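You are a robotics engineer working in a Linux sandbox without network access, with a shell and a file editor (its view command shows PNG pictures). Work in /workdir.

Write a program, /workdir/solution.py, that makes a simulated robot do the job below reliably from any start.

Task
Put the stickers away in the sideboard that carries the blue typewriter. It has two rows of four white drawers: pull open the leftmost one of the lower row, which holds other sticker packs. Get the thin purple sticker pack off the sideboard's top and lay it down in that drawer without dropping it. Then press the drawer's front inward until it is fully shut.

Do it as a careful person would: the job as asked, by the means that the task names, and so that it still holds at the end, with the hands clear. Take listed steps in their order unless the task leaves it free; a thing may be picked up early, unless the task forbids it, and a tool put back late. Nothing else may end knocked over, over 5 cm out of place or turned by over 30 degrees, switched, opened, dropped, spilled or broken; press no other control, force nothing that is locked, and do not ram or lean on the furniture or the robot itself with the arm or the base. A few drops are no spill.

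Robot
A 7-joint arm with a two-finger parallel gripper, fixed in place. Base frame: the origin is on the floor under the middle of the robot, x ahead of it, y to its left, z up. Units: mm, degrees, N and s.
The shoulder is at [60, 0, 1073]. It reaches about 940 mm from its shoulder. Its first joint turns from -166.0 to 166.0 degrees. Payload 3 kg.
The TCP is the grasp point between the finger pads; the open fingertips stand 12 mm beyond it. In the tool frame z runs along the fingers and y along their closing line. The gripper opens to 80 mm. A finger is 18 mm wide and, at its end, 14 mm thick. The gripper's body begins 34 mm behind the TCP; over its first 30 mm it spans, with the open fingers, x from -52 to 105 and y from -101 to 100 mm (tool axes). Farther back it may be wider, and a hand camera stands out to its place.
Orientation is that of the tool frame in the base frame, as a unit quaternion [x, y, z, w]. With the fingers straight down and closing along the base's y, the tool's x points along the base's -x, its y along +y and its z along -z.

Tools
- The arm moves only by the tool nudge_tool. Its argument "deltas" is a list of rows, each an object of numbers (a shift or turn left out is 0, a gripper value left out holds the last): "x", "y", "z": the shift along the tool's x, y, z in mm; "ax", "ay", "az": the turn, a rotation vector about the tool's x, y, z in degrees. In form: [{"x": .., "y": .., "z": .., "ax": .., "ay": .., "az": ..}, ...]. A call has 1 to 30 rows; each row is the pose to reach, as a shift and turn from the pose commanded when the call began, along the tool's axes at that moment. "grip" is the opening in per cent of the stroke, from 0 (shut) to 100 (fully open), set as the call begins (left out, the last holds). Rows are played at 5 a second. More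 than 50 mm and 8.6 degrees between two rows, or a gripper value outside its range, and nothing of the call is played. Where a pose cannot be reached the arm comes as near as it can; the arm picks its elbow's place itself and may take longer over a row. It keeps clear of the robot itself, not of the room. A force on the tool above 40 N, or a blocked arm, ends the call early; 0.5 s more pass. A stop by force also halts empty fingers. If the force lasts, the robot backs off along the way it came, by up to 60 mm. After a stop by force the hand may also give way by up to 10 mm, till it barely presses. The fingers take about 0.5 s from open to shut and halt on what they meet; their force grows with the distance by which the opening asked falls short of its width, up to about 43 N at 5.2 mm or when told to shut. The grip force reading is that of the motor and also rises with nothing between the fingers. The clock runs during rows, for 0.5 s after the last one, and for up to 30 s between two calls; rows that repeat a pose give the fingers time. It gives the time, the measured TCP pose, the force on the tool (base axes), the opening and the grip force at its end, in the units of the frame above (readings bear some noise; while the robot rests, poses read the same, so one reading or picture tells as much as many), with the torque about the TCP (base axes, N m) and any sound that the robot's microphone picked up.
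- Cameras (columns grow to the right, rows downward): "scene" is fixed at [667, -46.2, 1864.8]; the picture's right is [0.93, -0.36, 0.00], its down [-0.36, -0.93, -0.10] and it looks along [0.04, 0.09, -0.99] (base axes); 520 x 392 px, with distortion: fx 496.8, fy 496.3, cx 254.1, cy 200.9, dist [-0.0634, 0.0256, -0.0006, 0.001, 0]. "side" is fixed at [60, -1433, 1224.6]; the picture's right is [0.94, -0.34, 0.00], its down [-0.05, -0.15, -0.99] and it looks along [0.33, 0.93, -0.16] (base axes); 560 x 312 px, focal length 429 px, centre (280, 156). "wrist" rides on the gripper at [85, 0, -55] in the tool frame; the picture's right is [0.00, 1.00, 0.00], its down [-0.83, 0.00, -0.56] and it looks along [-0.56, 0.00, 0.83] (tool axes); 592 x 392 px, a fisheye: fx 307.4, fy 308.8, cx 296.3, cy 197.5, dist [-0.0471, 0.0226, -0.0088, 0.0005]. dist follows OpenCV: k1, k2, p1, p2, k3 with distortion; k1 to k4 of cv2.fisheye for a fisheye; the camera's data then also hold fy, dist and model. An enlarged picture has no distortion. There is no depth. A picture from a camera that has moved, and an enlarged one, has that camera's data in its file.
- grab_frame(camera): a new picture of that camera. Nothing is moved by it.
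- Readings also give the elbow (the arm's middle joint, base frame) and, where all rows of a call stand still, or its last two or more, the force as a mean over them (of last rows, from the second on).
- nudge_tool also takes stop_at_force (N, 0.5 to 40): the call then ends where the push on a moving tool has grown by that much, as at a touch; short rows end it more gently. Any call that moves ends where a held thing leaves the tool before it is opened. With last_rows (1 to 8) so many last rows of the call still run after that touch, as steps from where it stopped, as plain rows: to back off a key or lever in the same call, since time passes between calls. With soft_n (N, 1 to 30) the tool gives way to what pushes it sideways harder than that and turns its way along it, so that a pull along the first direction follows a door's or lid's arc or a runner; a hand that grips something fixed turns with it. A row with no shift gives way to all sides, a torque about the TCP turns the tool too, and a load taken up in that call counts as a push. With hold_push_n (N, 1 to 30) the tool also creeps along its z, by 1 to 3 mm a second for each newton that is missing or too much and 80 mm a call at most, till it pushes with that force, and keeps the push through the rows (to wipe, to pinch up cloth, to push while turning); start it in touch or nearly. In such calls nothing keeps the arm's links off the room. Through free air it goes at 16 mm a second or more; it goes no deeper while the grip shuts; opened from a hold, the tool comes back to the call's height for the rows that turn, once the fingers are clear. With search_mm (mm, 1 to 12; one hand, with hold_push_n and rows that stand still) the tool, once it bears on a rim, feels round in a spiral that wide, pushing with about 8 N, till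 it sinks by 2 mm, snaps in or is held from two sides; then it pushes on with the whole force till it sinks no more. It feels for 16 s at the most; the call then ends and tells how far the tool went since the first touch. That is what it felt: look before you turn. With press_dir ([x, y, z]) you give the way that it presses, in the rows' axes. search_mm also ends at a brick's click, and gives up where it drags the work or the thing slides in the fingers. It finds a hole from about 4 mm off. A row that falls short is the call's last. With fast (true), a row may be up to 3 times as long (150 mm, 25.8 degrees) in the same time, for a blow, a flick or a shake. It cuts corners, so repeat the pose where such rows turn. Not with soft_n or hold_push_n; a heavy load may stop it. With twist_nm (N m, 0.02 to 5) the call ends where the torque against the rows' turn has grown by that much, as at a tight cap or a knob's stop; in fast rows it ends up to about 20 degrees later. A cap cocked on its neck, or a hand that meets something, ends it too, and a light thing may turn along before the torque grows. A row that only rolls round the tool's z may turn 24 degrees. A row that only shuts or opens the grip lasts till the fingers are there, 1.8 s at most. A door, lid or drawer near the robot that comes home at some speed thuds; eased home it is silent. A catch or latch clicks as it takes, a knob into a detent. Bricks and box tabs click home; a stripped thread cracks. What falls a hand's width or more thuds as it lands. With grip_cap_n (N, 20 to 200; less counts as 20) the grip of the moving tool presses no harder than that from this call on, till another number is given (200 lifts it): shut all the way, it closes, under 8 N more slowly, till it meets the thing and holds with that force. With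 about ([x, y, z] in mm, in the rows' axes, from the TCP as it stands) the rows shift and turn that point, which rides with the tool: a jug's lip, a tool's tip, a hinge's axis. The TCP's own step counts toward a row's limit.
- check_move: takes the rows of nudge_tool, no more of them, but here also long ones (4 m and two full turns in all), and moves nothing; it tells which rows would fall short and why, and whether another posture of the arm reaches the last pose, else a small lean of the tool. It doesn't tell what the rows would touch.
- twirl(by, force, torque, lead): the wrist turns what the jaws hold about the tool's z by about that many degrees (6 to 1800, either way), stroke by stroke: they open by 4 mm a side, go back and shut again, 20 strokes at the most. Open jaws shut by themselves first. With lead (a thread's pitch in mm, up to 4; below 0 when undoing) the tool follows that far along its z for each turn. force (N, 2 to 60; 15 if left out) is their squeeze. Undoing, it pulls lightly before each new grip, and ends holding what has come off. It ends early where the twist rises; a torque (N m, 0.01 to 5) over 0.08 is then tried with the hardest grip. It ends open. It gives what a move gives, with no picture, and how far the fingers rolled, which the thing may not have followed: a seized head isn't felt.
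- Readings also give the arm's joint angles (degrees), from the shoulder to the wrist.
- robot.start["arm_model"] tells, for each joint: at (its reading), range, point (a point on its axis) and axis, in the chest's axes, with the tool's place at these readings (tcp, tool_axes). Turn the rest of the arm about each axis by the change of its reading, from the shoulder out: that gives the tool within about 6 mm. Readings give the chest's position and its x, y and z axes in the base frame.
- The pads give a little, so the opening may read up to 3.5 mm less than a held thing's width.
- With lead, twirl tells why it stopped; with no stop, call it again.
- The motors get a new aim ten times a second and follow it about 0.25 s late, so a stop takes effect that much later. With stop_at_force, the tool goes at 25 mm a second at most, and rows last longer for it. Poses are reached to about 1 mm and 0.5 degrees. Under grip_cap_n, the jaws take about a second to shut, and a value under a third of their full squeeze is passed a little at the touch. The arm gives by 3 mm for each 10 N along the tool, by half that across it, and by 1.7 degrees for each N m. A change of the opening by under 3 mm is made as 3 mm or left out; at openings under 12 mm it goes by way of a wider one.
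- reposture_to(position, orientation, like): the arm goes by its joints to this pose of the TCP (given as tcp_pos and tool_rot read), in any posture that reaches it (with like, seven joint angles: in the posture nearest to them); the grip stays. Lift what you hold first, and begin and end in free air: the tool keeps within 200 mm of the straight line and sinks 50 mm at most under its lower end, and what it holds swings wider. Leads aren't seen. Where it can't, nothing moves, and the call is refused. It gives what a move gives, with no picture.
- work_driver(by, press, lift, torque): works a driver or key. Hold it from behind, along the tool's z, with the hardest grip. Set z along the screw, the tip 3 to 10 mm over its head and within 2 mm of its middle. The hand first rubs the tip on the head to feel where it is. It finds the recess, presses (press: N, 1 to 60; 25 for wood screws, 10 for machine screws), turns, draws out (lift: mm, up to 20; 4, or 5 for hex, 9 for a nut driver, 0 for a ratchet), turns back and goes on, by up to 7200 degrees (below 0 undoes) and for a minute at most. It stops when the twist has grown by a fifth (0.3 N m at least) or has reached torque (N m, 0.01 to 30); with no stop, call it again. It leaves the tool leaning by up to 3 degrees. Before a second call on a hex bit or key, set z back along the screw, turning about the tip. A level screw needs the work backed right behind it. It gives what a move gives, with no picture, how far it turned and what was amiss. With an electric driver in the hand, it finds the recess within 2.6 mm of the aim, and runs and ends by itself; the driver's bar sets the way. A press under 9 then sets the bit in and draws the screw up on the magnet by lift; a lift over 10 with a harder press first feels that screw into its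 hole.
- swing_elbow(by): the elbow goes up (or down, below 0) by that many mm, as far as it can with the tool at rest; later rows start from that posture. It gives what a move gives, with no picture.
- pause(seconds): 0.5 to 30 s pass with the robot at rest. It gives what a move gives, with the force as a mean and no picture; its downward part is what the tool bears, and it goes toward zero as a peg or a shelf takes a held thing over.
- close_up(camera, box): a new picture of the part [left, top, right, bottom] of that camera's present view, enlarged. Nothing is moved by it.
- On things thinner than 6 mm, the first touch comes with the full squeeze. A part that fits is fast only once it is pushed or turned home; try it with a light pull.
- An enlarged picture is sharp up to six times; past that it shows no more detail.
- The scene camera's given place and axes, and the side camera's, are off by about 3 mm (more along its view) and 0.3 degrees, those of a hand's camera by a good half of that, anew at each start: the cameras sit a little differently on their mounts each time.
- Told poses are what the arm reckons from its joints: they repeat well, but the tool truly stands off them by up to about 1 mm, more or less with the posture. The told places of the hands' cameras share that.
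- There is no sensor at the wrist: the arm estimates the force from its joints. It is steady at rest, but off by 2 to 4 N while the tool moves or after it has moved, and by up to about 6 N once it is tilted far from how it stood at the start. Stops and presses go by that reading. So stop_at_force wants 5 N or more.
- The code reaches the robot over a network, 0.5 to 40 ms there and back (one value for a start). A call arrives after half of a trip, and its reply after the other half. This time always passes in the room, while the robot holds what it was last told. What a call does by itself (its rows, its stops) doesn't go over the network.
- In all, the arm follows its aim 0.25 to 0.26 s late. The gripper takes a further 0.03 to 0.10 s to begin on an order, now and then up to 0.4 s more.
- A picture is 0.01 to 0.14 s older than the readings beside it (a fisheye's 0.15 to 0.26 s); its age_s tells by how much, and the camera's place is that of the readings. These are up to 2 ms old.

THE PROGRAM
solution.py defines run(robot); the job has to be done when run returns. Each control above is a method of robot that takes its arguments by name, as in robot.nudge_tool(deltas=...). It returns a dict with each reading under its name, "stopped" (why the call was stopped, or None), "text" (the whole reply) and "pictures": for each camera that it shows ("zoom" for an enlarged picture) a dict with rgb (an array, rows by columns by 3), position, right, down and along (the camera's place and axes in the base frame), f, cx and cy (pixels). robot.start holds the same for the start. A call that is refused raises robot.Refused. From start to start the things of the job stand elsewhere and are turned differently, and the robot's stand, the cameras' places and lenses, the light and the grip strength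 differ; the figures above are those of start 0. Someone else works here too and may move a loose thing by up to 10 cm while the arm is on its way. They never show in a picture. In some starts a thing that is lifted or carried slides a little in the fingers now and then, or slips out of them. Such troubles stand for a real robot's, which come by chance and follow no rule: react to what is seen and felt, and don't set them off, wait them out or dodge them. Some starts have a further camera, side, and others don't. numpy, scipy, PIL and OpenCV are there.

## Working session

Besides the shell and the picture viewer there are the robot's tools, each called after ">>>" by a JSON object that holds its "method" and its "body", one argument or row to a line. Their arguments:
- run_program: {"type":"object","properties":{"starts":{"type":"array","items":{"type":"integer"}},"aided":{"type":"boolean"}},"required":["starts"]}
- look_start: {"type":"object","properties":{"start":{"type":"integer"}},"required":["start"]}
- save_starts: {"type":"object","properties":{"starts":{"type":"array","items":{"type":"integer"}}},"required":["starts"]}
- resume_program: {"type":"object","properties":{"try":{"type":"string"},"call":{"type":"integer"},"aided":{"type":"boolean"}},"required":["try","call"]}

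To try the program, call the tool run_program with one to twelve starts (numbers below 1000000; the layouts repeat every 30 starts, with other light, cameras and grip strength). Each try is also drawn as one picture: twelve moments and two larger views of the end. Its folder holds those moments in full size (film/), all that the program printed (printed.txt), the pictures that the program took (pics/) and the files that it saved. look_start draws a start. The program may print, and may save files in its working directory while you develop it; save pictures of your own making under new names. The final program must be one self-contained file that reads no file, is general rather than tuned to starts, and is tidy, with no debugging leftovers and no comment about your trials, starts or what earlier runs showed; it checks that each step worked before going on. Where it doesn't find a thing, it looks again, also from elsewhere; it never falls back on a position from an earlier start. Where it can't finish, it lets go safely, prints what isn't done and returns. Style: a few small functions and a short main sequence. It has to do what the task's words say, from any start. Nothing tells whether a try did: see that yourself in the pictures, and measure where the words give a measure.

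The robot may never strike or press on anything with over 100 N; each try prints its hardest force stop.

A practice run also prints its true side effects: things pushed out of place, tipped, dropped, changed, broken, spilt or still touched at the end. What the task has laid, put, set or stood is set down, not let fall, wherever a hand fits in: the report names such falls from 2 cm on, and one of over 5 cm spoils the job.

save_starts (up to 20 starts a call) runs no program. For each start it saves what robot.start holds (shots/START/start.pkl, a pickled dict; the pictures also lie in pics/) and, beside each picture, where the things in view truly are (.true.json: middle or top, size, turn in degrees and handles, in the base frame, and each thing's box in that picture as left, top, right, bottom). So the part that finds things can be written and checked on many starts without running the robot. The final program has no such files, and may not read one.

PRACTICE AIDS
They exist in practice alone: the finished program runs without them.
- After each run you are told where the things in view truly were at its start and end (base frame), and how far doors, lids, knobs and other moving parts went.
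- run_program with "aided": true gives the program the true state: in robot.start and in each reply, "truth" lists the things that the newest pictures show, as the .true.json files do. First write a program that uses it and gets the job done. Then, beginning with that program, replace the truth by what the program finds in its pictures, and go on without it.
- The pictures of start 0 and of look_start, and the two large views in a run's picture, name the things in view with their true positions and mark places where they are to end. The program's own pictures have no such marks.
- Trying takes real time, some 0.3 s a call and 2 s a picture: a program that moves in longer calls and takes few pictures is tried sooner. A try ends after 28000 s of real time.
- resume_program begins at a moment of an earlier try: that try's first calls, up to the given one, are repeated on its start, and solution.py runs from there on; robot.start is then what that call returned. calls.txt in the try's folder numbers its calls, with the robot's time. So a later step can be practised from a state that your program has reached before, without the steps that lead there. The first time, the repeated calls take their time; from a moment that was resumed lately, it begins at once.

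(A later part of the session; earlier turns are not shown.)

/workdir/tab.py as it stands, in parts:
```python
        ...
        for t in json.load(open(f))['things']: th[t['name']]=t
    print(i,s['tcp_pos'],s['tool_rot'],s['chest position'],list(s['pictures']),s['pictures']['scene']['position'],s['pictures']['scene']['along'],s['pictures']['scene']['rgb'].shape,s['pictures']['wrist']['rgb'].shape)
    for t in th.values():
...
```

View /tmp/m_scene1.png

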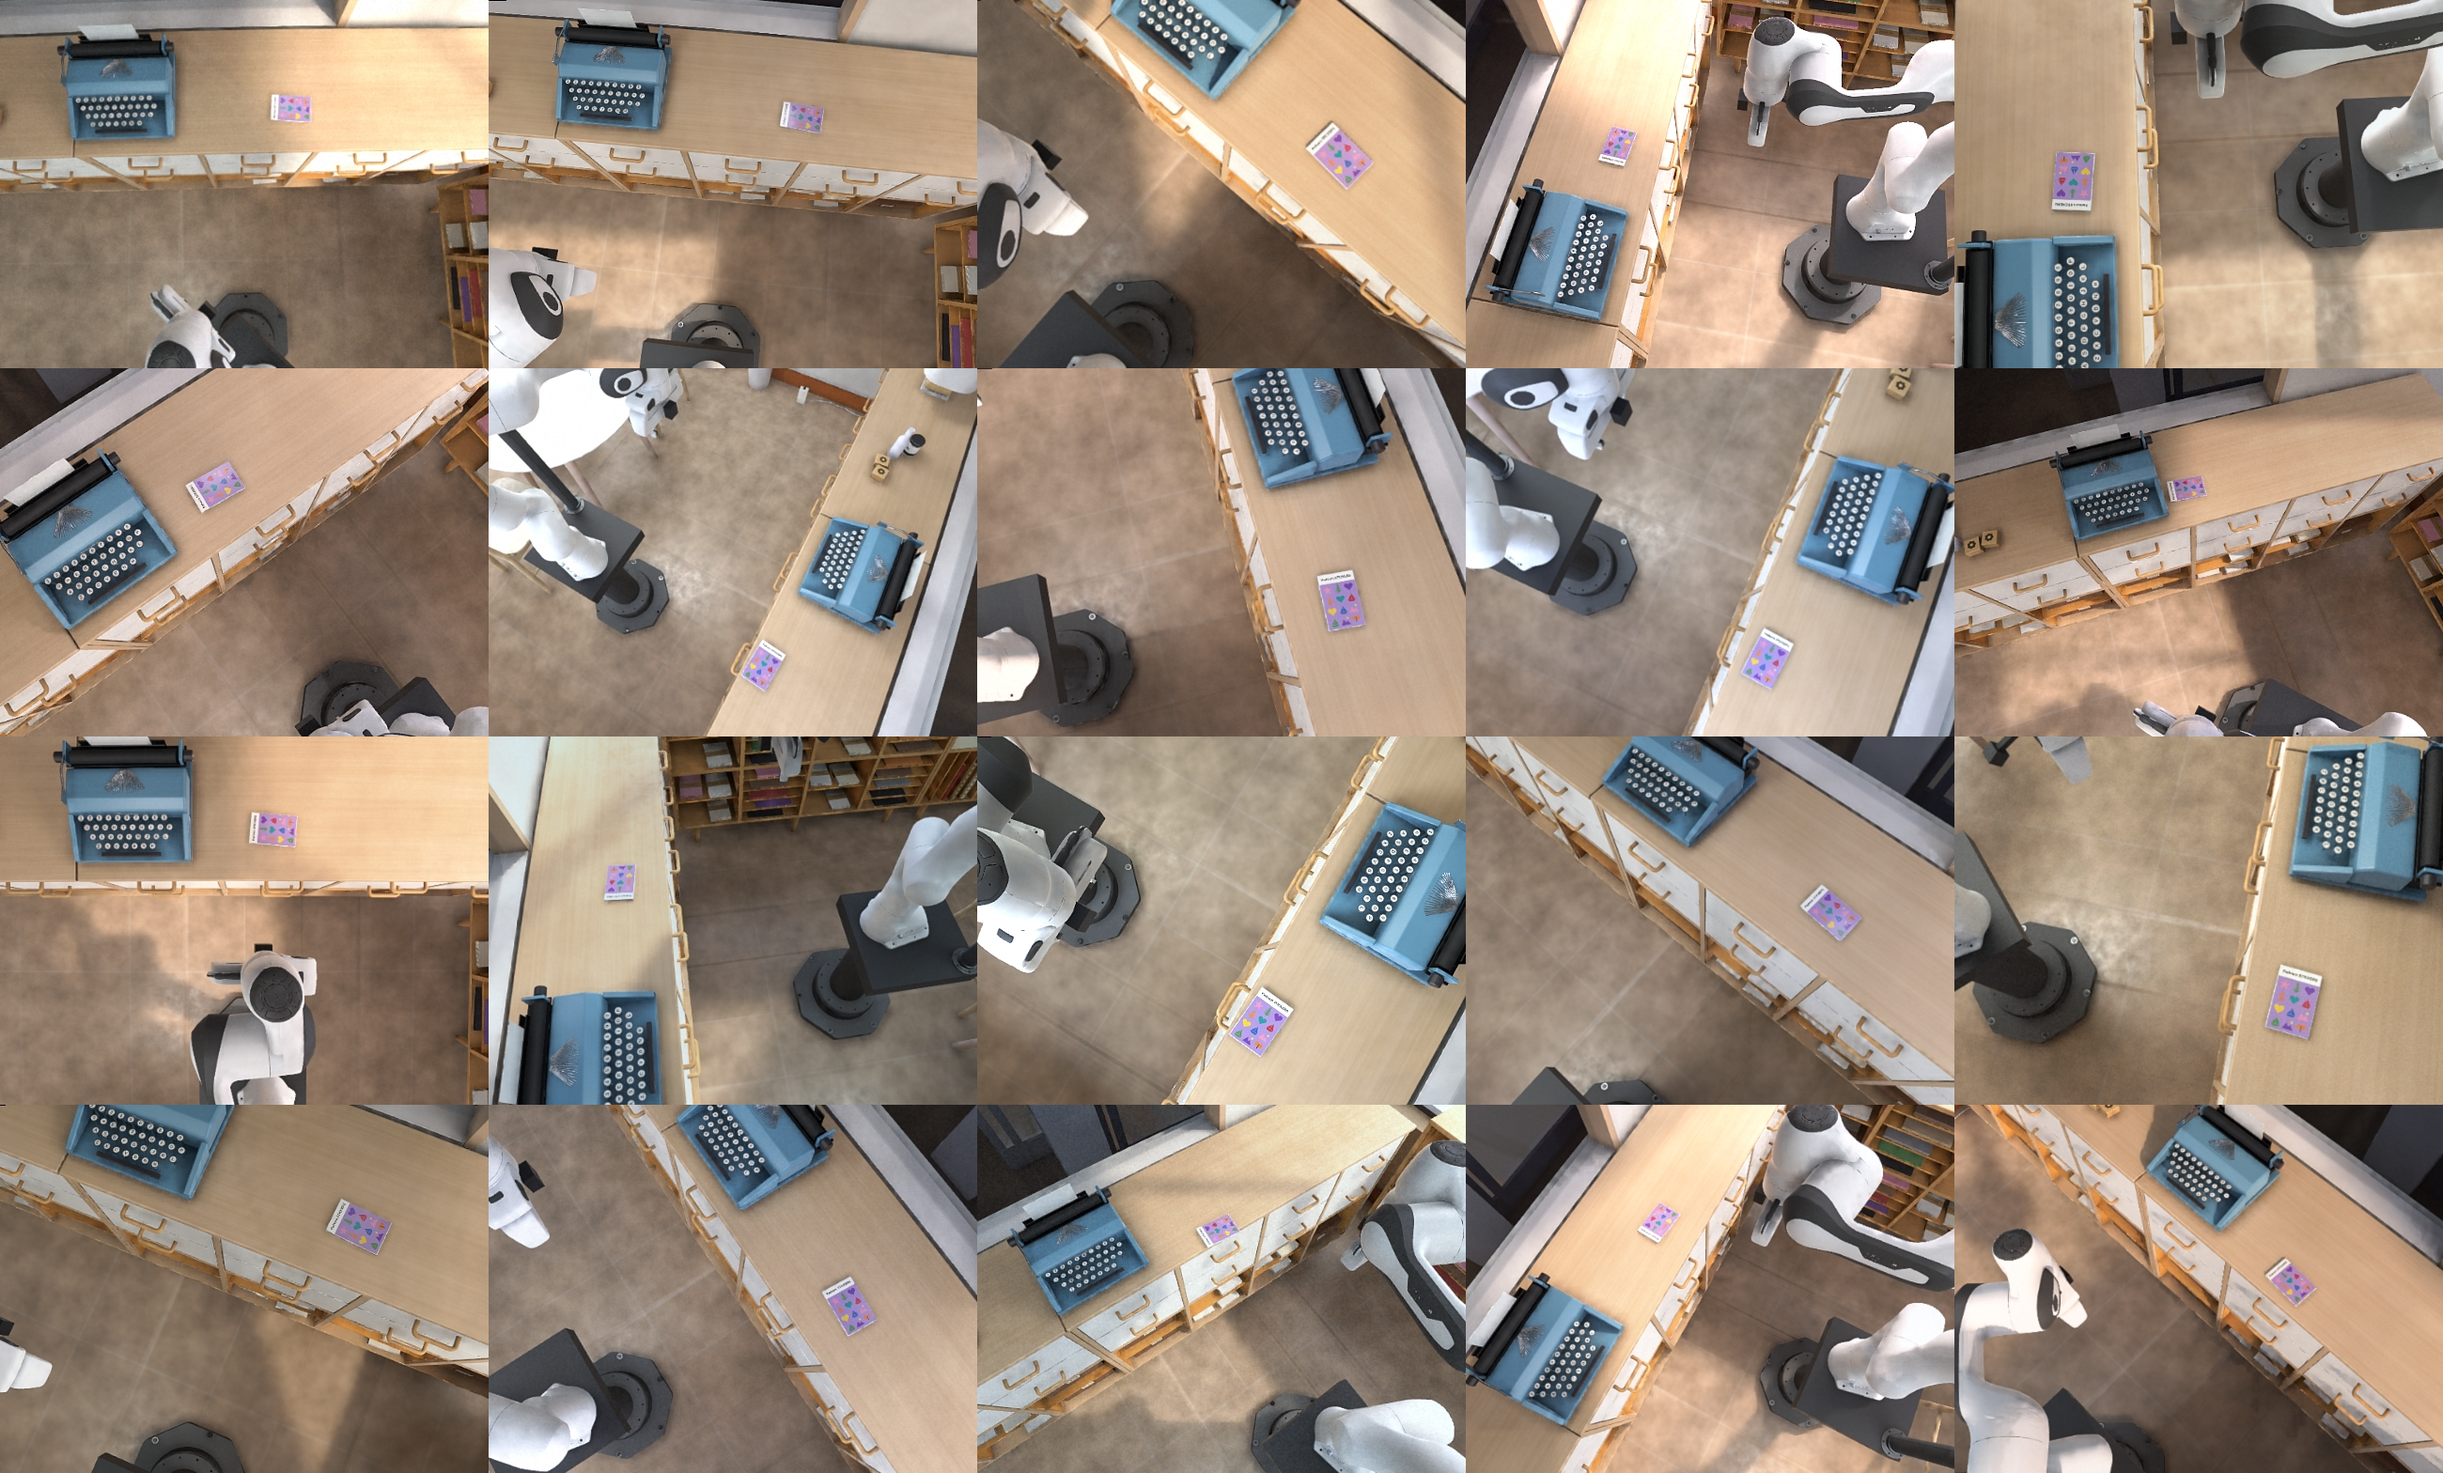

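```bash
mkdir -p /workdir/dev; cd /workdir/dev; cat > util.py <<'E'
import pickle,json,glob
import numpy as np, cv2
def load(i):
    s=pickle.load(open(f'/workdir/shots/{i}/start.pkl','rb'))
    th={}
    for f in glob.glob(f'/workdir/shots/{i}/pics/*.true.json'):
        for t in json.load(open(f))['things']: th[t['name']]=t
    return s,th['typewriter sideboard first lower drawer'],th['sticker pack']
def loadpic(path):
    p=json.load(open(path.replace('.png','.json')))
    for k in('position','right','down','along','dist'):
        if k in p: p[k]=np.array(p[k],float)
    p['rgb']=cv2.imread(path)[:,:,::-1].copy()
    return p
def project(pic,P):
    d=np.asarray(P,float)-pic['position']
    x,y,z=d@pic['right'],d@pic['down'],d@pic['along']
    k=pic.get('dist')
    if pic.get('model')=='fisheye':
        r=np.hypot(x,y)+1e-9; t=np.arctan2(r,z)
        s=t*(1+k[0]*t**2+k[1]*t**4+k[2]*t**6+k[3]*t**8)/r
        u,v=x*s,y*s; ok=t<1.05
    else:
        ok=z>1; z=np.maximum(z,1); u,v=x/z,y/z; ok&=u*u+v*v<1.5
        if k is not None:
            r2=u*u+v*v; s=1+k[0]*r2+k[1]*r2**2+k[4]*r2**3
            u,v=u*s+2*k[2]*u*v+k[3]*(r2+2*u*u),v*s+k[2]*(r2+2*v*v)+2*k[3]*u*v
    return np.where(ok[...,None],np.stack([pic['cx']+pic['f']*u,pic['cy']+pic.get('fy',pic['f'])*v],-1),-99)
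def rect(pic,o,a,b,ar,br,st=1):
    A,B=np.meshgrid(np.arange(*ar,st*np.sign(ar[1]-ar[0])),np.arange(*br,st*np.sign(br[1]-br[0])))
    P=np.array(o)+A[...,None]*np.array(a)+B[...,None]*np.array(b)
    uv=project(pic,P).astype(np.float32)
    return cv2.remap(pic['rgb'],uv[...,0],uv[...,1],cv2.INTER_CUBIC)
def grid(im,ar,br,st,g=50):
    im=im.copy()
    for a in range(-3000,3000,g):
        c=int(round((a-ar[0])/st*np.sign(ar[1]-ar[0])))
        if 0<=c<im.shape[1]:
            im[::4,c]=(255,0,0); cv2.putText(im,str(a),(c+1,10),0,.33,(0,0,255))
        c=int(round((a-br[0])/st*np.sign(br[1]-br[0])))
        if 0<=c<im.shape[0]:
            im[c,::4]=(255,0,0); cv2.putText(im,str(a),(1,c-1),0,.33,(0,0,255))
    return im
def save(p,im): cv2.imwrite(p,np.ascontiguousarray(im[:,:,::-1]))
def frame(d):
    X=-np.array(d['axis']);X/=np.linalg.norm(X);Y=np.cross([0,0,1],X);o=np.array(d['handles'][0]);o[2]=0
    return o,X,Y
E
python3 - <<'E'
from util import *
out=[]
for i,c in[(9,'wrist'),(3,'side')]:
    s,d,p=load(i);o,X,Y=frame(d)
    out.append(grid(rect(s['pictures'][c],o+32*X,Y,[0,0,1],(700,-900),(1000,500)),(700,-900),(1000,500),1))
s,d,p=load(8);o,X,Y=frame(d)
out.append(grid(rect(s['pictures']['scene'],o+[0,0,950],Y,X,(700,-900),(450,-50)),(700,-900),(450,-50),1))
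save('/tmp/a.png',np.vstack(out))
E
```

```text
(no output)
```

View /tmp/a.png

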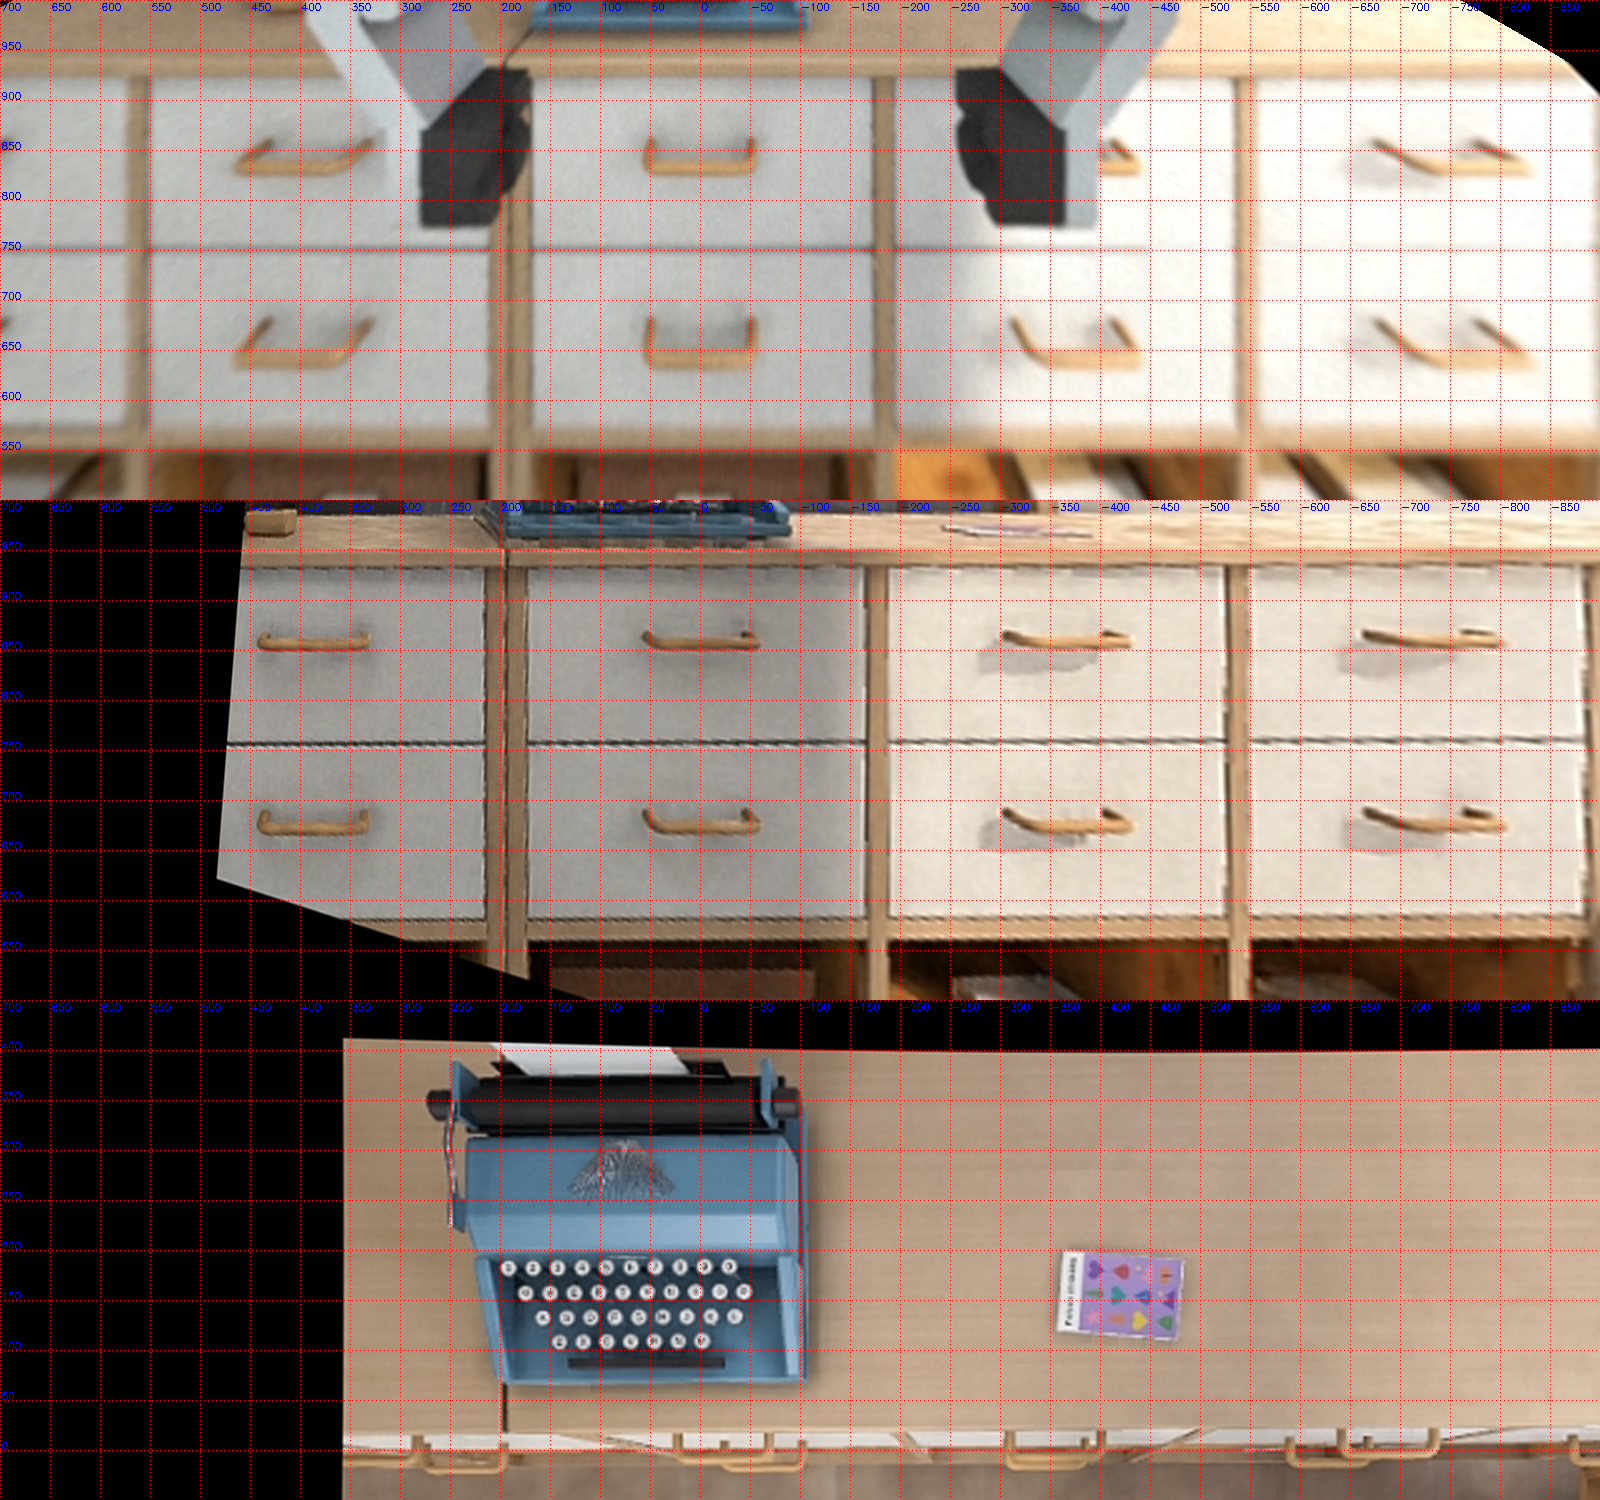

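```bash
cd /workdir/dev; cat > kin.py <<'E'
import numpy as np
from scipy.spatial.transform import Rotation as Rot
from scipy.optimize import least_squares
class Arm:
    def __init__(s,start):
        m=start['arm_model'];c=np.array(start['chest position'])
        s.at=np.array(m['at']);s.rng=np.array(m['range']);s.pt=np.array(m['point'])+c;s.ax=np.array(m['axis']);s.ax/=np.linalg.norm(s.ax,axis=1)[:,None]
        s.tcp=np.array(m['tcp'])+c;s.R0=np.array(m['tool_axes']).T
    def fk(s,q):
        R=np.eye(3);t=np.zeros(3);P=[];A=[]
        Rs=Rot.from_rotvec(s.ax*np.radians(q-s.at)[:,None]).as_matrix()
        for i in range(7):
            P.append(R@s.pt[i]+t);A.append(R@s.ax[i])
            t=t+R@(s.pt[i]-Rs[i]@s.pt[i]);R=R@Rs[i]
        return R@s.tcp+t,R@s.R0,np.array(P),np.array(A)
    def ik(s,p,R,q0,n=60,center=0.0):
        q=np.array(q0,float)
        for it in range(n):
            pp,RR,P,A=s.fk(q)
            e=np.r_[(p-pp)/300,Rot.from_matrix(R@RR.T).as_rotvec()]
            J=np.vstack([np.cross(A,pp-P).T/300,A.T])
            Jp=J.T@np.linalg.inv(J@J.T+1e-3*np.eye(6))
            dq=np.degrees(Jp@e)
            if center and it<n-10:
                g=center*(np.maximum(0,30-(q-s.rng[:,0]))-np.maximum(0,30-(s.rng[:,1]-q)))
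                N=np.eye(7)-np.linalg.pinv(J)@J
                dq+=N@g
            dq*=min(1,20/max(np.abs(dq).max(),1e-9))
            q=np.clip(q+dq,s.rng[:,0],s.rng[:,1])
            if np.abs(dq).max()<.01:break
        pp,RR,P,A=s.fk(q)
        err=np.linalg.norm(p-pp)+5*np.degrees(Rot.from_matrix(R@RR.T).magnitude())
        return q,err
    def margin(s,q): return np.minimum(q-s.rng[:,0],s.rng[:,1]-q).min()
def axes(z,x):
    z=np.array(z,float);z/=np.linalg.norm(z);x=np.array(x,float);x-=z*(x@z);x/=np.linalg.norm(x)
    return np.c_[x,np.cross(z,x),z]
E
python3 - <<'E'
from util import *
from kin import *
np.set_printoptions(precision=0,suppress=True,linewidth=150)
rng=np.random.default_rng(0)
def sols(arm,p,R,n=25):
    out=[]
    for k in range(n):
        q0=np.array([np.degrees(np.arctan2(p[1],p[0]))+rng.uniform(-40,40),rng.uniform(0,80),rng.uniform(-90,90),rng.uniform(40,120),rng.uniform(-150,150),rng.uniform(0,120),rng.uniform(-200,110)])
        q,e=arm.ik(p,R,q0,center=.3)
        if e<1 and all(np.abs(q-o).max()>30 for o in out): out.append(q)
    return out
for i in [0,10]:
    s,d,pk=load(i);o,X,Y=frame(d);F=np.c_[X,Y,[0,0,1]];arm=Arm(s)
    for side in(1,-1):
      for tilt,yaw in[(15,0),(20,15)]:
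        R=F@Rot.from_euler('y',tilt,degrees=True).as_matrix()@Rot.from_euler('z',yaw,degrees=True).as_matrix()@axes([1,0,0],[0,side,0])
        print(i,'handle cam side',side,'tilt',tilt,'yaw',yaw)
        for q in sols(arm,o+[0,0,682],R):
            q2=q;ms=[arm.margin(q)]
            for k in range(1,14):
                q2,e=arm.ik(o+[0,0,682]-X*25*k,R,q2,center=.3,n=25);ms.append(arm.margin(q2) if e<2 else -1)
            print('   ',q,arm.fk(q)[2][3],'->',q2,round(min(ms)))
E
```

```text
0 handle cam side 1 tilt 15 yaw 0
    [  34.   65.   -2.   90. -140.   54. -105.] [ 328.  178. 1131.] -> [  60.   51.    5.  133. -117.   80.  -89.] 24
0 handle cam side 1 tilt 20 yaw 15
    [  39.   64.  -11.   91. -160.   43.  -83.] [ 318.  189. 1139.] -> [ 110.   63.  -37.  134. -123.   46.  -57.] 4
0 handle cam side -1 tilt 15 yaw 0
    [  42.   66.  -11.   89. -135.   50.   79.] [ 310.  203. 1127.] -> [  60.   51.    5.  133. -117.   80.   91.] 28
0 handle cam side -1 tilt 20 yaw 15
    [  41.   64.  -13.   91. -160.   43.   98.] [ 314.  196. 1137.] -> [  50.   48.    8.  140. -140.   80.   96.] 4
10 handle cam side 1 tilt 15 yaw 0
    [  76.   77.    0.   65. -134.   45. -117.] [ 137.  317. 1064.] -> [  97.   54.    6.  122. -123.   77.  -97.] 22
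10 handle cam side 1 tilt 20 yaw 15
    [  91.   80.  -27.   62. -149.   25.  -79.] [  91.  325. 1053.] -> [ 135.   59.  -30.  124. -131.   50.  -68.] 15
10 handle cam side -1 tilt 15 yaw 0
    [  75.   77.    2.   65. -136.   45.   62.] [ 142.  316. 1064.] -> [  97.   54.    7.  122. -123.   77.   83.] 22
10 handle cam side -1 tilt 20 yaw 15
    [  86.   78.  -18.   63. -152.   28.   94.] [ 110.  323. 1063.] -> [ 101.   50.   -2.  128. -141.   68.   95.] 11
```

```bash
cd /workdir; cat > dev/base.py <<'E'
import numpy as np, cv2
from scipy.spatial.transform import Rotation as Rot
np.set_printoptions(precision=1,suppress=True,linewidth=160)
E
sed -n '4,$p' dev/kin.py >> dev/base.py
cat >> dev/base.py <<'E'
def rot(a,d): return Rot.from_euler(a,d,degrees=True).as_matrix()
class Hand:
    def __init__(s,robot):
        s.r=robot;s.last=robot.start;s.arm=Arm(robot.start);s.F=np.eye(3);s.o=np.zeros(3)
    def note(s,rep,tag):
        s.last=rep;p,R=s.pose()
        print(tag,'t',rep['clock'],'p',p,'z',np.round(R[:,2],2).tolist(),'F',s.F.T@rep['wrist_force'],'w',rep['width'],rep['finger_force'],'q',np.round(rep['joint angles']).astype(int).tolist(),'stop',rep['stopped'])
        ex=[l for l in rep['text'].split('\n') if l.split(':')[0] not in('clock','tcp_pos','tool_rot','wrist_force','wrist_torque','width','finger_force','joint angles','elbow','chest position','chest axes')]
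        if ex: print('     ',ex)
        return rep
    def pose(s):
        return s.F.T@(np.array(s.last['tcp_pos'])-s.o),s.F.T@Rot.from_quat(s.last['tool_rot']).as_matrix()
    def go(s,p,R=None,step=40,turn=8,hold=0,**kw):
        p0,R0=s.pose();R=R0 if R is None else R
        d=R0.T@(np.array(p)-p0);w=np.degrees(Rot.from_matrix(R0.T@R).as_rotvec())
        n=int(max(1,np.ceil(np.linalg.norm(d)/step),np.ceil(np.linalg.norm(w)/turn)))
        m=min(n,30-hold)
        rows=[dict(zip(('x','y','z','ax','ay','az'),map(float,np.r_[d,w]*k/n))) for k in range(1,m+1)]
        rep=s.note(s.r.nudge_tool(deltas=rows+rows[-1:]*hold,**kw),'go '+str(np.array(p)))
        if m<n and not rep['stopped']: return s.go(p,R,step,turn,hold,**kw)
        return rep
    def grip(s,g,**kw): return s.note(s.r.nudge_tool(deltas=[{}]*3,grip=g,**kw),'grip')
    def jump(s,p,R,seed):
        P=s.o+s.F@p;RR=s.F@R
        q,e=s.arm.ik(P,RR,[np.degrees(np.arctan2(P[1],P[0]-60))+seed[0],*seed[1:]],center=.3)
        print('  ik',q,round(e,1))
        return s.note(s.r.reposture_to(position=P.tolist(),orientation=Rot.from_matrix(RR).as_quat().tolist(),like=q.tolist()),'jump '+str(np.array(p)))
def truth(rep,name):
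    for t in rep['truth']:
        if t['name'].endswith(name): return t
def set_frame(h,robot):
    d=truth(robot.start,'lower drawer')
    X=-np.array(d['axis']);X/=np.linalg.norm(X);h.F=np.c_[X,np.cross([0,0,1],X),[0,0,1]];h.o=np.array(d['handles'][0])*[1,1,0]
E
cat dev/base.py > solution.py; cat >> solution.py <<'E'
def run(robot):
    h=Hand(robot);set_frame(h,robot)
    R=rot('y',15)@axes([1,0,0],[0,1,0])
    h.jump([-200,0,800],R,[10,55,0,110,-130,60,-100])
    robot.grab_frame(camera='wrist')
    h.go([-80,0,700],R,grip=60)
    robot.grab_frame(camera='wrist')
    robot.grab_frame(camera='side')
    h.go([0,0,682],R,step=15)
    robot.grab_frame(camera='wrist')
    h.grip(0)
    robot.grab_frame(camera='wrist')
    for x in(-20,-100,-180,-250):
        h.go([x,0,682],R,step=10)
    robot.grab_frame(camera='scene')
    robot.grab_frame(camera='side')
    h.grip(60)
    h.go([-290,0,690],R,step=15)
    h.go([-290,0,900],R)
    R=axes([0,0,-1],[-1,0,0])
    h.jump([-140,-20,950],R,[0,30,0,90,0,60,20])
    robot.grab_frame(camera='wrist')
    h.go([-150,-20,830],rot('y',20)@R,grip=100)
    robot.grab_frame(camera='wrist')
    robot.close_up(camera='wrist',box=[150,50,450,300])
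    robot.grab_frame(camera='side')
E
```

```text
(no output)
```

>>> {"method": "run_program", "body": {
  "starts": [1],
  "aided": true
}}

```text
start 1: the program ran to its end; ended at 26 s after 24 calls; force stops 0; side effects: none; picture: runs/003_start1/film.png
truly, at the start (base frame, mm): typewriter sideboard first lower drawer middle [860.0, 323.0, 635.0], slid to 0.0 (shut 0.0, open 260.0); sticker pack middle [860.0, -152.0, 952.0], turned -5.0 degrees
truly, at the end (base frame, mm): typewriter sideboard first lower drawer middle [611.0, 323.0, 635.0], slid to 249.1 (shut 0.0, open 260.0); sticker pack middle [860.0, -152.0, 952.0], turned -5.0 degrees; typewriter sideboard first lower drawer top [651.0, 323.0, 584.0], turned -90.0 degrees; sticker pack middle [640.0, 325.0, 587.0], turned -89.0 degrees; sticker pack middle [640.0, 225.0, 587.0], turned -88.0 degrees; sticker pack middle [640.0, 421.0, 587.0], turned -91.0 degrees; space bar middle [791.0, 360.0, 984.0], slid to -0.0 (shut 0.0, open 8.0); letter m key middle [810.0, 304.0, 992.0], slid to -0.0 (shut 0.0, open 9.0); letter n key middle [810.0, 326.0, 992.0], slid to -0.0 (shut 0.0, open 9.0); letter b key middle [810.0, 349.0, 992.0], slid to -0.0 (shut 0.0, open 9.0); typewriter sideboard first upper drawer middle [860.0, 323.0, 813.0], slid to 0.0 (shut 0.0, open 260.0); letter v key middle [810.0, 371.0, 992.0], slid to -0.0 (shut 0.0, open 9.0); letter c key middle [810.0, 394.0, 992.0], slid to -0.0 (shut 0.0, open 9.0); letter x key middle [810.0, 416.0, 992.0], slid to -0.0 (shut 0.0, open 9.0); letter k key middle [831.0, 292.0, 1001.0], slid to -0.0 (shut 0.0, open 9.0); letter j key middle [831.0, 315.0, 1001.0], slid to -0.0 (shut 0.0, open 9.0)
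truly, parts that move: typewriter sideboard first lower drawer slides from 0 (shut) to 260 (open) mm: 0 at the start, 0 to 249.1 on the way, 249.1 at the end; space bar slides from 0 (shut) to 8 (open) mm: -0 at the start, -0 to -0 on the way, -0 at the end; typewriter sideboard first upper drawer slides from 0 (shut) to 260 (open) mm: 0 at the start, 0 to 0 on the way, 0 at the end; letter n key slides from 0 (shut) to 9 (open) mm: -0 at the start, -0 to -0 on the way, -0 at the end; letter m key slides from 0 (shut) to 9 (open) mm: -0 at the start, -0 to -0 on the way, -0 at the end; letter b key slides from 0 (shut) to 9 (open) mm: -0 at the start, -0 to -0 on the way, -0 at the end; letter v key slides from 0 (shut) to 9 (open) mm: -0 at the start, -0 to -0 on the way, -0 at the end; letter c key slides from 0 (shut) to 9 (open) mm: -0 at the start, -0 to -0 on the way, -0 at the end
q [43, 56, -5, 107, -136, 60, -99] stop None
      ["joints allow a turn about the tool's z of: [240.0, -150.0]"]
go [  0   0 682] t 6.9 p [ -0.5   0.2 682. ] z [0.97, 0.0, -0.26] F [-1.1 -1.   2. ] w 48.0 0.1 q [38, 65, -7, 90, -137, 51, -102] stop None
      ["joints allow a turn about the tool's z of: [250.0, -130.0]"]
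grip t 8.4 p [ -0.6  -0.3 681.9] z [0.96, 0.0, -0.26] F [-2.5 -1.5  1.8] w 11.8 28.8 q [38, 65, -7, 90, -137, 51, -102] stop None
      ['mean force: [-1.9, -1.43, 1.69]', "joints allow a turn about the tool's z of: [250.0, -130.0]"]
go [-20   0 682] t 9.4 p [-15.2  -0.4 682.2] z [0.97, 0.0, -0.25] F [9.1 0.4 1.9] w 11.8 29.0 q [39, 64, -6, 93, -138, 54, -102] stop None
      ["joints allow a turn about the tool's z of: [240.0, -140.0]"]
go [-100    0  682] t 11.7 p [-99.   -0.5 682. ] z [0.97, -0.0, -0.26] F [ 8.4 -1.   2.2] w 11.8 29.3 q [44, 58, -5, 108, -134, 62, -98] stop None
      ["joints allow a turn about the tool's z of: [240.0, -140.0]"]
go [-180    0  682] t 14.1 p [-180.7   -0.4  682.1] z [0.97, -0.0, -0.26] F [ 8.7 -2.6  1.3] w 11.8 29.7 q [49, 54, -1, 120, -130, 70, -94] stop None
      ["joints allow a turn about the tool's z of: [240.0, -140.0]"]
go [-250    0  682] t 16.0 p [-249.9   -0.7  682.1] z [0.97, 0.0, -0.26] F [ 8.1 -1.   1.9] w 11.8 28.0 q [53, 52, 2, 127, -125, 76, -92] stop None
      ["joints allow a turn about the tool's z of: [240.0, -120.0]"]
grip t 17.8 p [-249.9   -0.7  682.1] z [0.97, 0.0, -0.26] F [-0.7 -0.5  1.9] w 47.8 0.1 q [53, 52, 2, 127, -125, 76, -92] stop None
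      ['mean force: [-0.83, -0.46, 2.0]', "joints allow a turn about the tool's z of: [240.0, -130.0]"]
go [-290    0  690] t 18.9 p [-295.1    2.   691. ] z [0.97, 0.0, -0.26] F [-0.8 -0.7  2. ] w 47.8 0.0 q [56, 50, 5, 132, -121, 79, -91] stop None
      ["joints allow a turn about the tool's z of: [240.0, -120.0]"]
go [-290    0  900] t 20.7 p [-289.6   -0.7  900.5] z [0.97, 0.0, -0.26] F [-1.1 -1.   1.1] w 47.8 0.1 q [54, 10, 5, 150, -116, 66, -109] stop None
      ["joints allow a turn about the tool's z of: [220.0, -100.0]"]
  ik [ 32.4  15.6  -1.6 116.8   0.6  47.6  30.4] 0.0
jump [-140  -20  950] t 24.7 p [-139.9  -20.1  949.9] z [0.0, -0.0, -1.0] F [ 0.4 -0.8  0.1] w 47.8 0.1 q [32, 16, -1, 117, 0, 47, 31] stop None
go [-150  -20  830] t 26.0 p [-150.6  -19.6  831.1] z [-0.34, -0.0, -0.94] F [-0.2  0.3  0.7] w 79.8 0.0 q [26, 34, 3, 104, 10, 59, 22] stop None
      ["joints allow a turn about the tool's z of: [110.0, -270.0]"]
```

```bash
cd /workdir; ls runs/003_start1 runs/003_start1/pics runs/003_start1/film; head -8 runs/003_start1/printed.txt; cat > dev/mont.py <<'E'
import sys,glob
from PIL import Image,ImageDraw
cols=int(sys.argv[1]);w=int(sys.argv[2]);fs=sys.argv[3:];h=w*2//3
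W=Image.new('RGB',(w*cols,h*((len(fs)+cols-1)//cols)))
for k,f in enumerate(fs):
    im=Image.open(f).convert('RGB');s=min(w/im.width,h/im.height);im=im.resize((int(im.width*s),int(im.height*s)),Image.LANCZOS)
    ImageDraw.Draw(im).text((2,2),'/'.join(f.split('/')[-3::2]),fill=(255,255,0))
    W.paste(im,(k%cols*w,k//cols*h))
W.save('/tmp/m.png')
E
python3 dev/mont.py 3 592 runs/003_start1/pics/*.png; cat runs/003_start1/pics/*wrist.true.json | tail -c 2500
```

```text
runs/003_start1:
calls.txt
film
film.png
pics
printed.txt
solution.py

runs/003_start1/film:
00_0s.png
01_0s.png
02_5s.png
03_5s.png
04_12s.png
05_12s.png
06_16s.png
07_16s.png
08_25s.png
09_25s.png
10_26s.png
11_26s.png

runs/003_start1/pics:
000_scene.json
000_scene.png
000_side.json
000_side.png
000_wrist.json
000_wrist.png
002_wrist.json
002_wrist.png
005_wrist.json
005_wrist.png
006_side.json
006_side.png
008_wrist.json
008_wrist.png
010_wrist.json
010_wrist.png
016_scene.json
016_scene.png
017_side.json
017_side.png
023_wrist.json
023_wrist.png
025_wrist.json
025_wrist.png
026_zoom.json
026_zoom.png
027_side.json
027_side.png
  ik [  49.8   33.2   -1.1  133.7 -127.6   66.2 -100.3] 0.0
jump [-200    0  800] t 3.7 p [-200.3    0.3  799.8] z [0.97, -0.0, -0.26] F [ 0.  -0.6  1.7] w 80.0 0.1 q [50, 33, -1, 134, -128, 66, -100] stop None
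go [-80   0 700] t 5.1 p [-79.8  -0.2 699.4] z [0.97, 0.0, -0.26] F [-1.1 -0.5  1.3] w 48.0 0.0 q [43, 56, -5, 107, -136, 60, -99] stop None
      ["joints allow a turn about the tool's z of: [240.0, -150.0]"]
go [  0   0 682] t 6.9 p [ -0.5   0.2 682. ] z [0.97, 0.0, -0.26] F [-1.1 -1.   2. ] w 48.0 0.1 q [38, 65, -7, 90, -137, 51, -102] stop None
      ["joints allow a turn about the tool's z of: [250.0, -130.0]"]
grip t 8.4 p [ -0.6  -0.3 681.9] z [0.96, 0.0, -0.26] F [-2.5 -1.5  1.8] w 11.8 28.8 q [38, 65, -7, 90, -137, 51, -102] stop None
      ['mean force: [-1.9, -1.43, 1.69]', "joints allow a turn about the tool's z of: [250.0, -130.0]"]cat: 'runs/003_start1/pics/*wrist.true.json': No such file or directory
```

View /tmp/m.png

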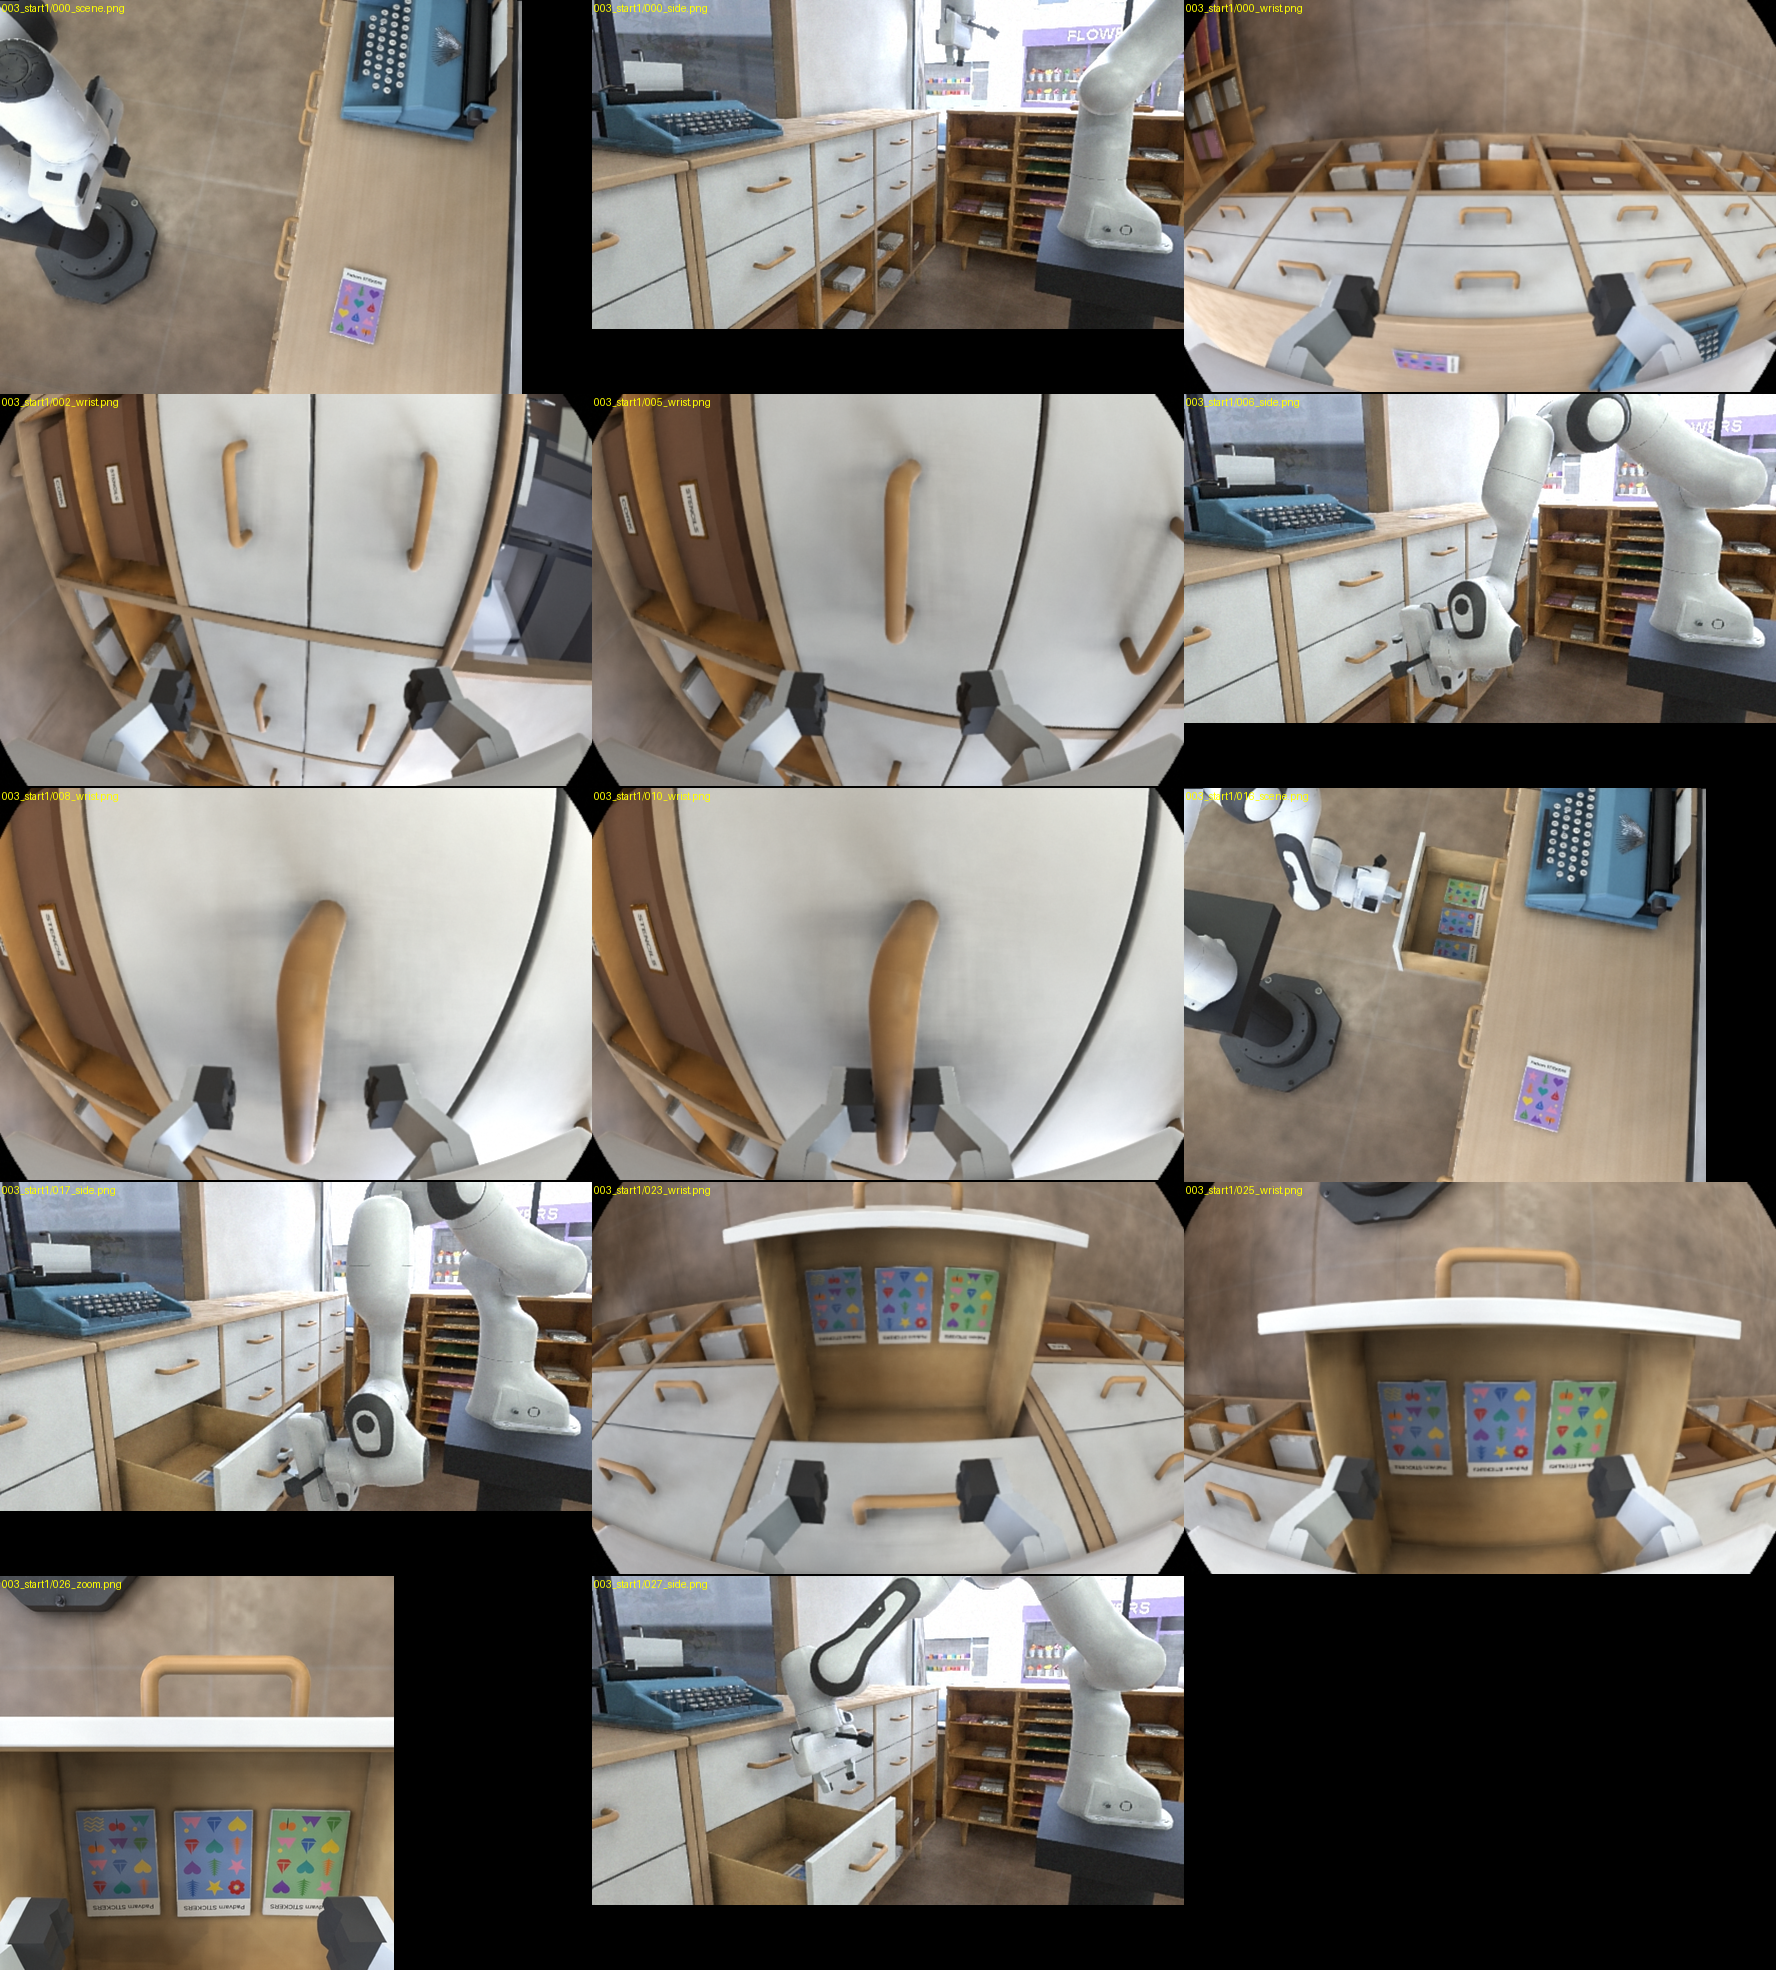

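```bash
cd /workdir/dev; python3 - <<'E'
from util import *
o=np.array([708,323,0.]);X=np.array([1.,0,0]);Y=np.array([0,1.,0])
rows=[]
for z in(584,720,755):
    r=[]
    for n in('023_wrist','025_wrist','016_scene'):
        p=loadpic(f'../runs/003_start1/pics/{n}.png')
        r.append(grid(rect(p,o+[0,0,z],Y,X,(220,-220),(150,-280),.8),(220,-220),(150,-280),.8))
    rows.append(np.hstack(r))
save('/tmp/a.png',np.vstack(rows))
E
```

```text
(no output)
```

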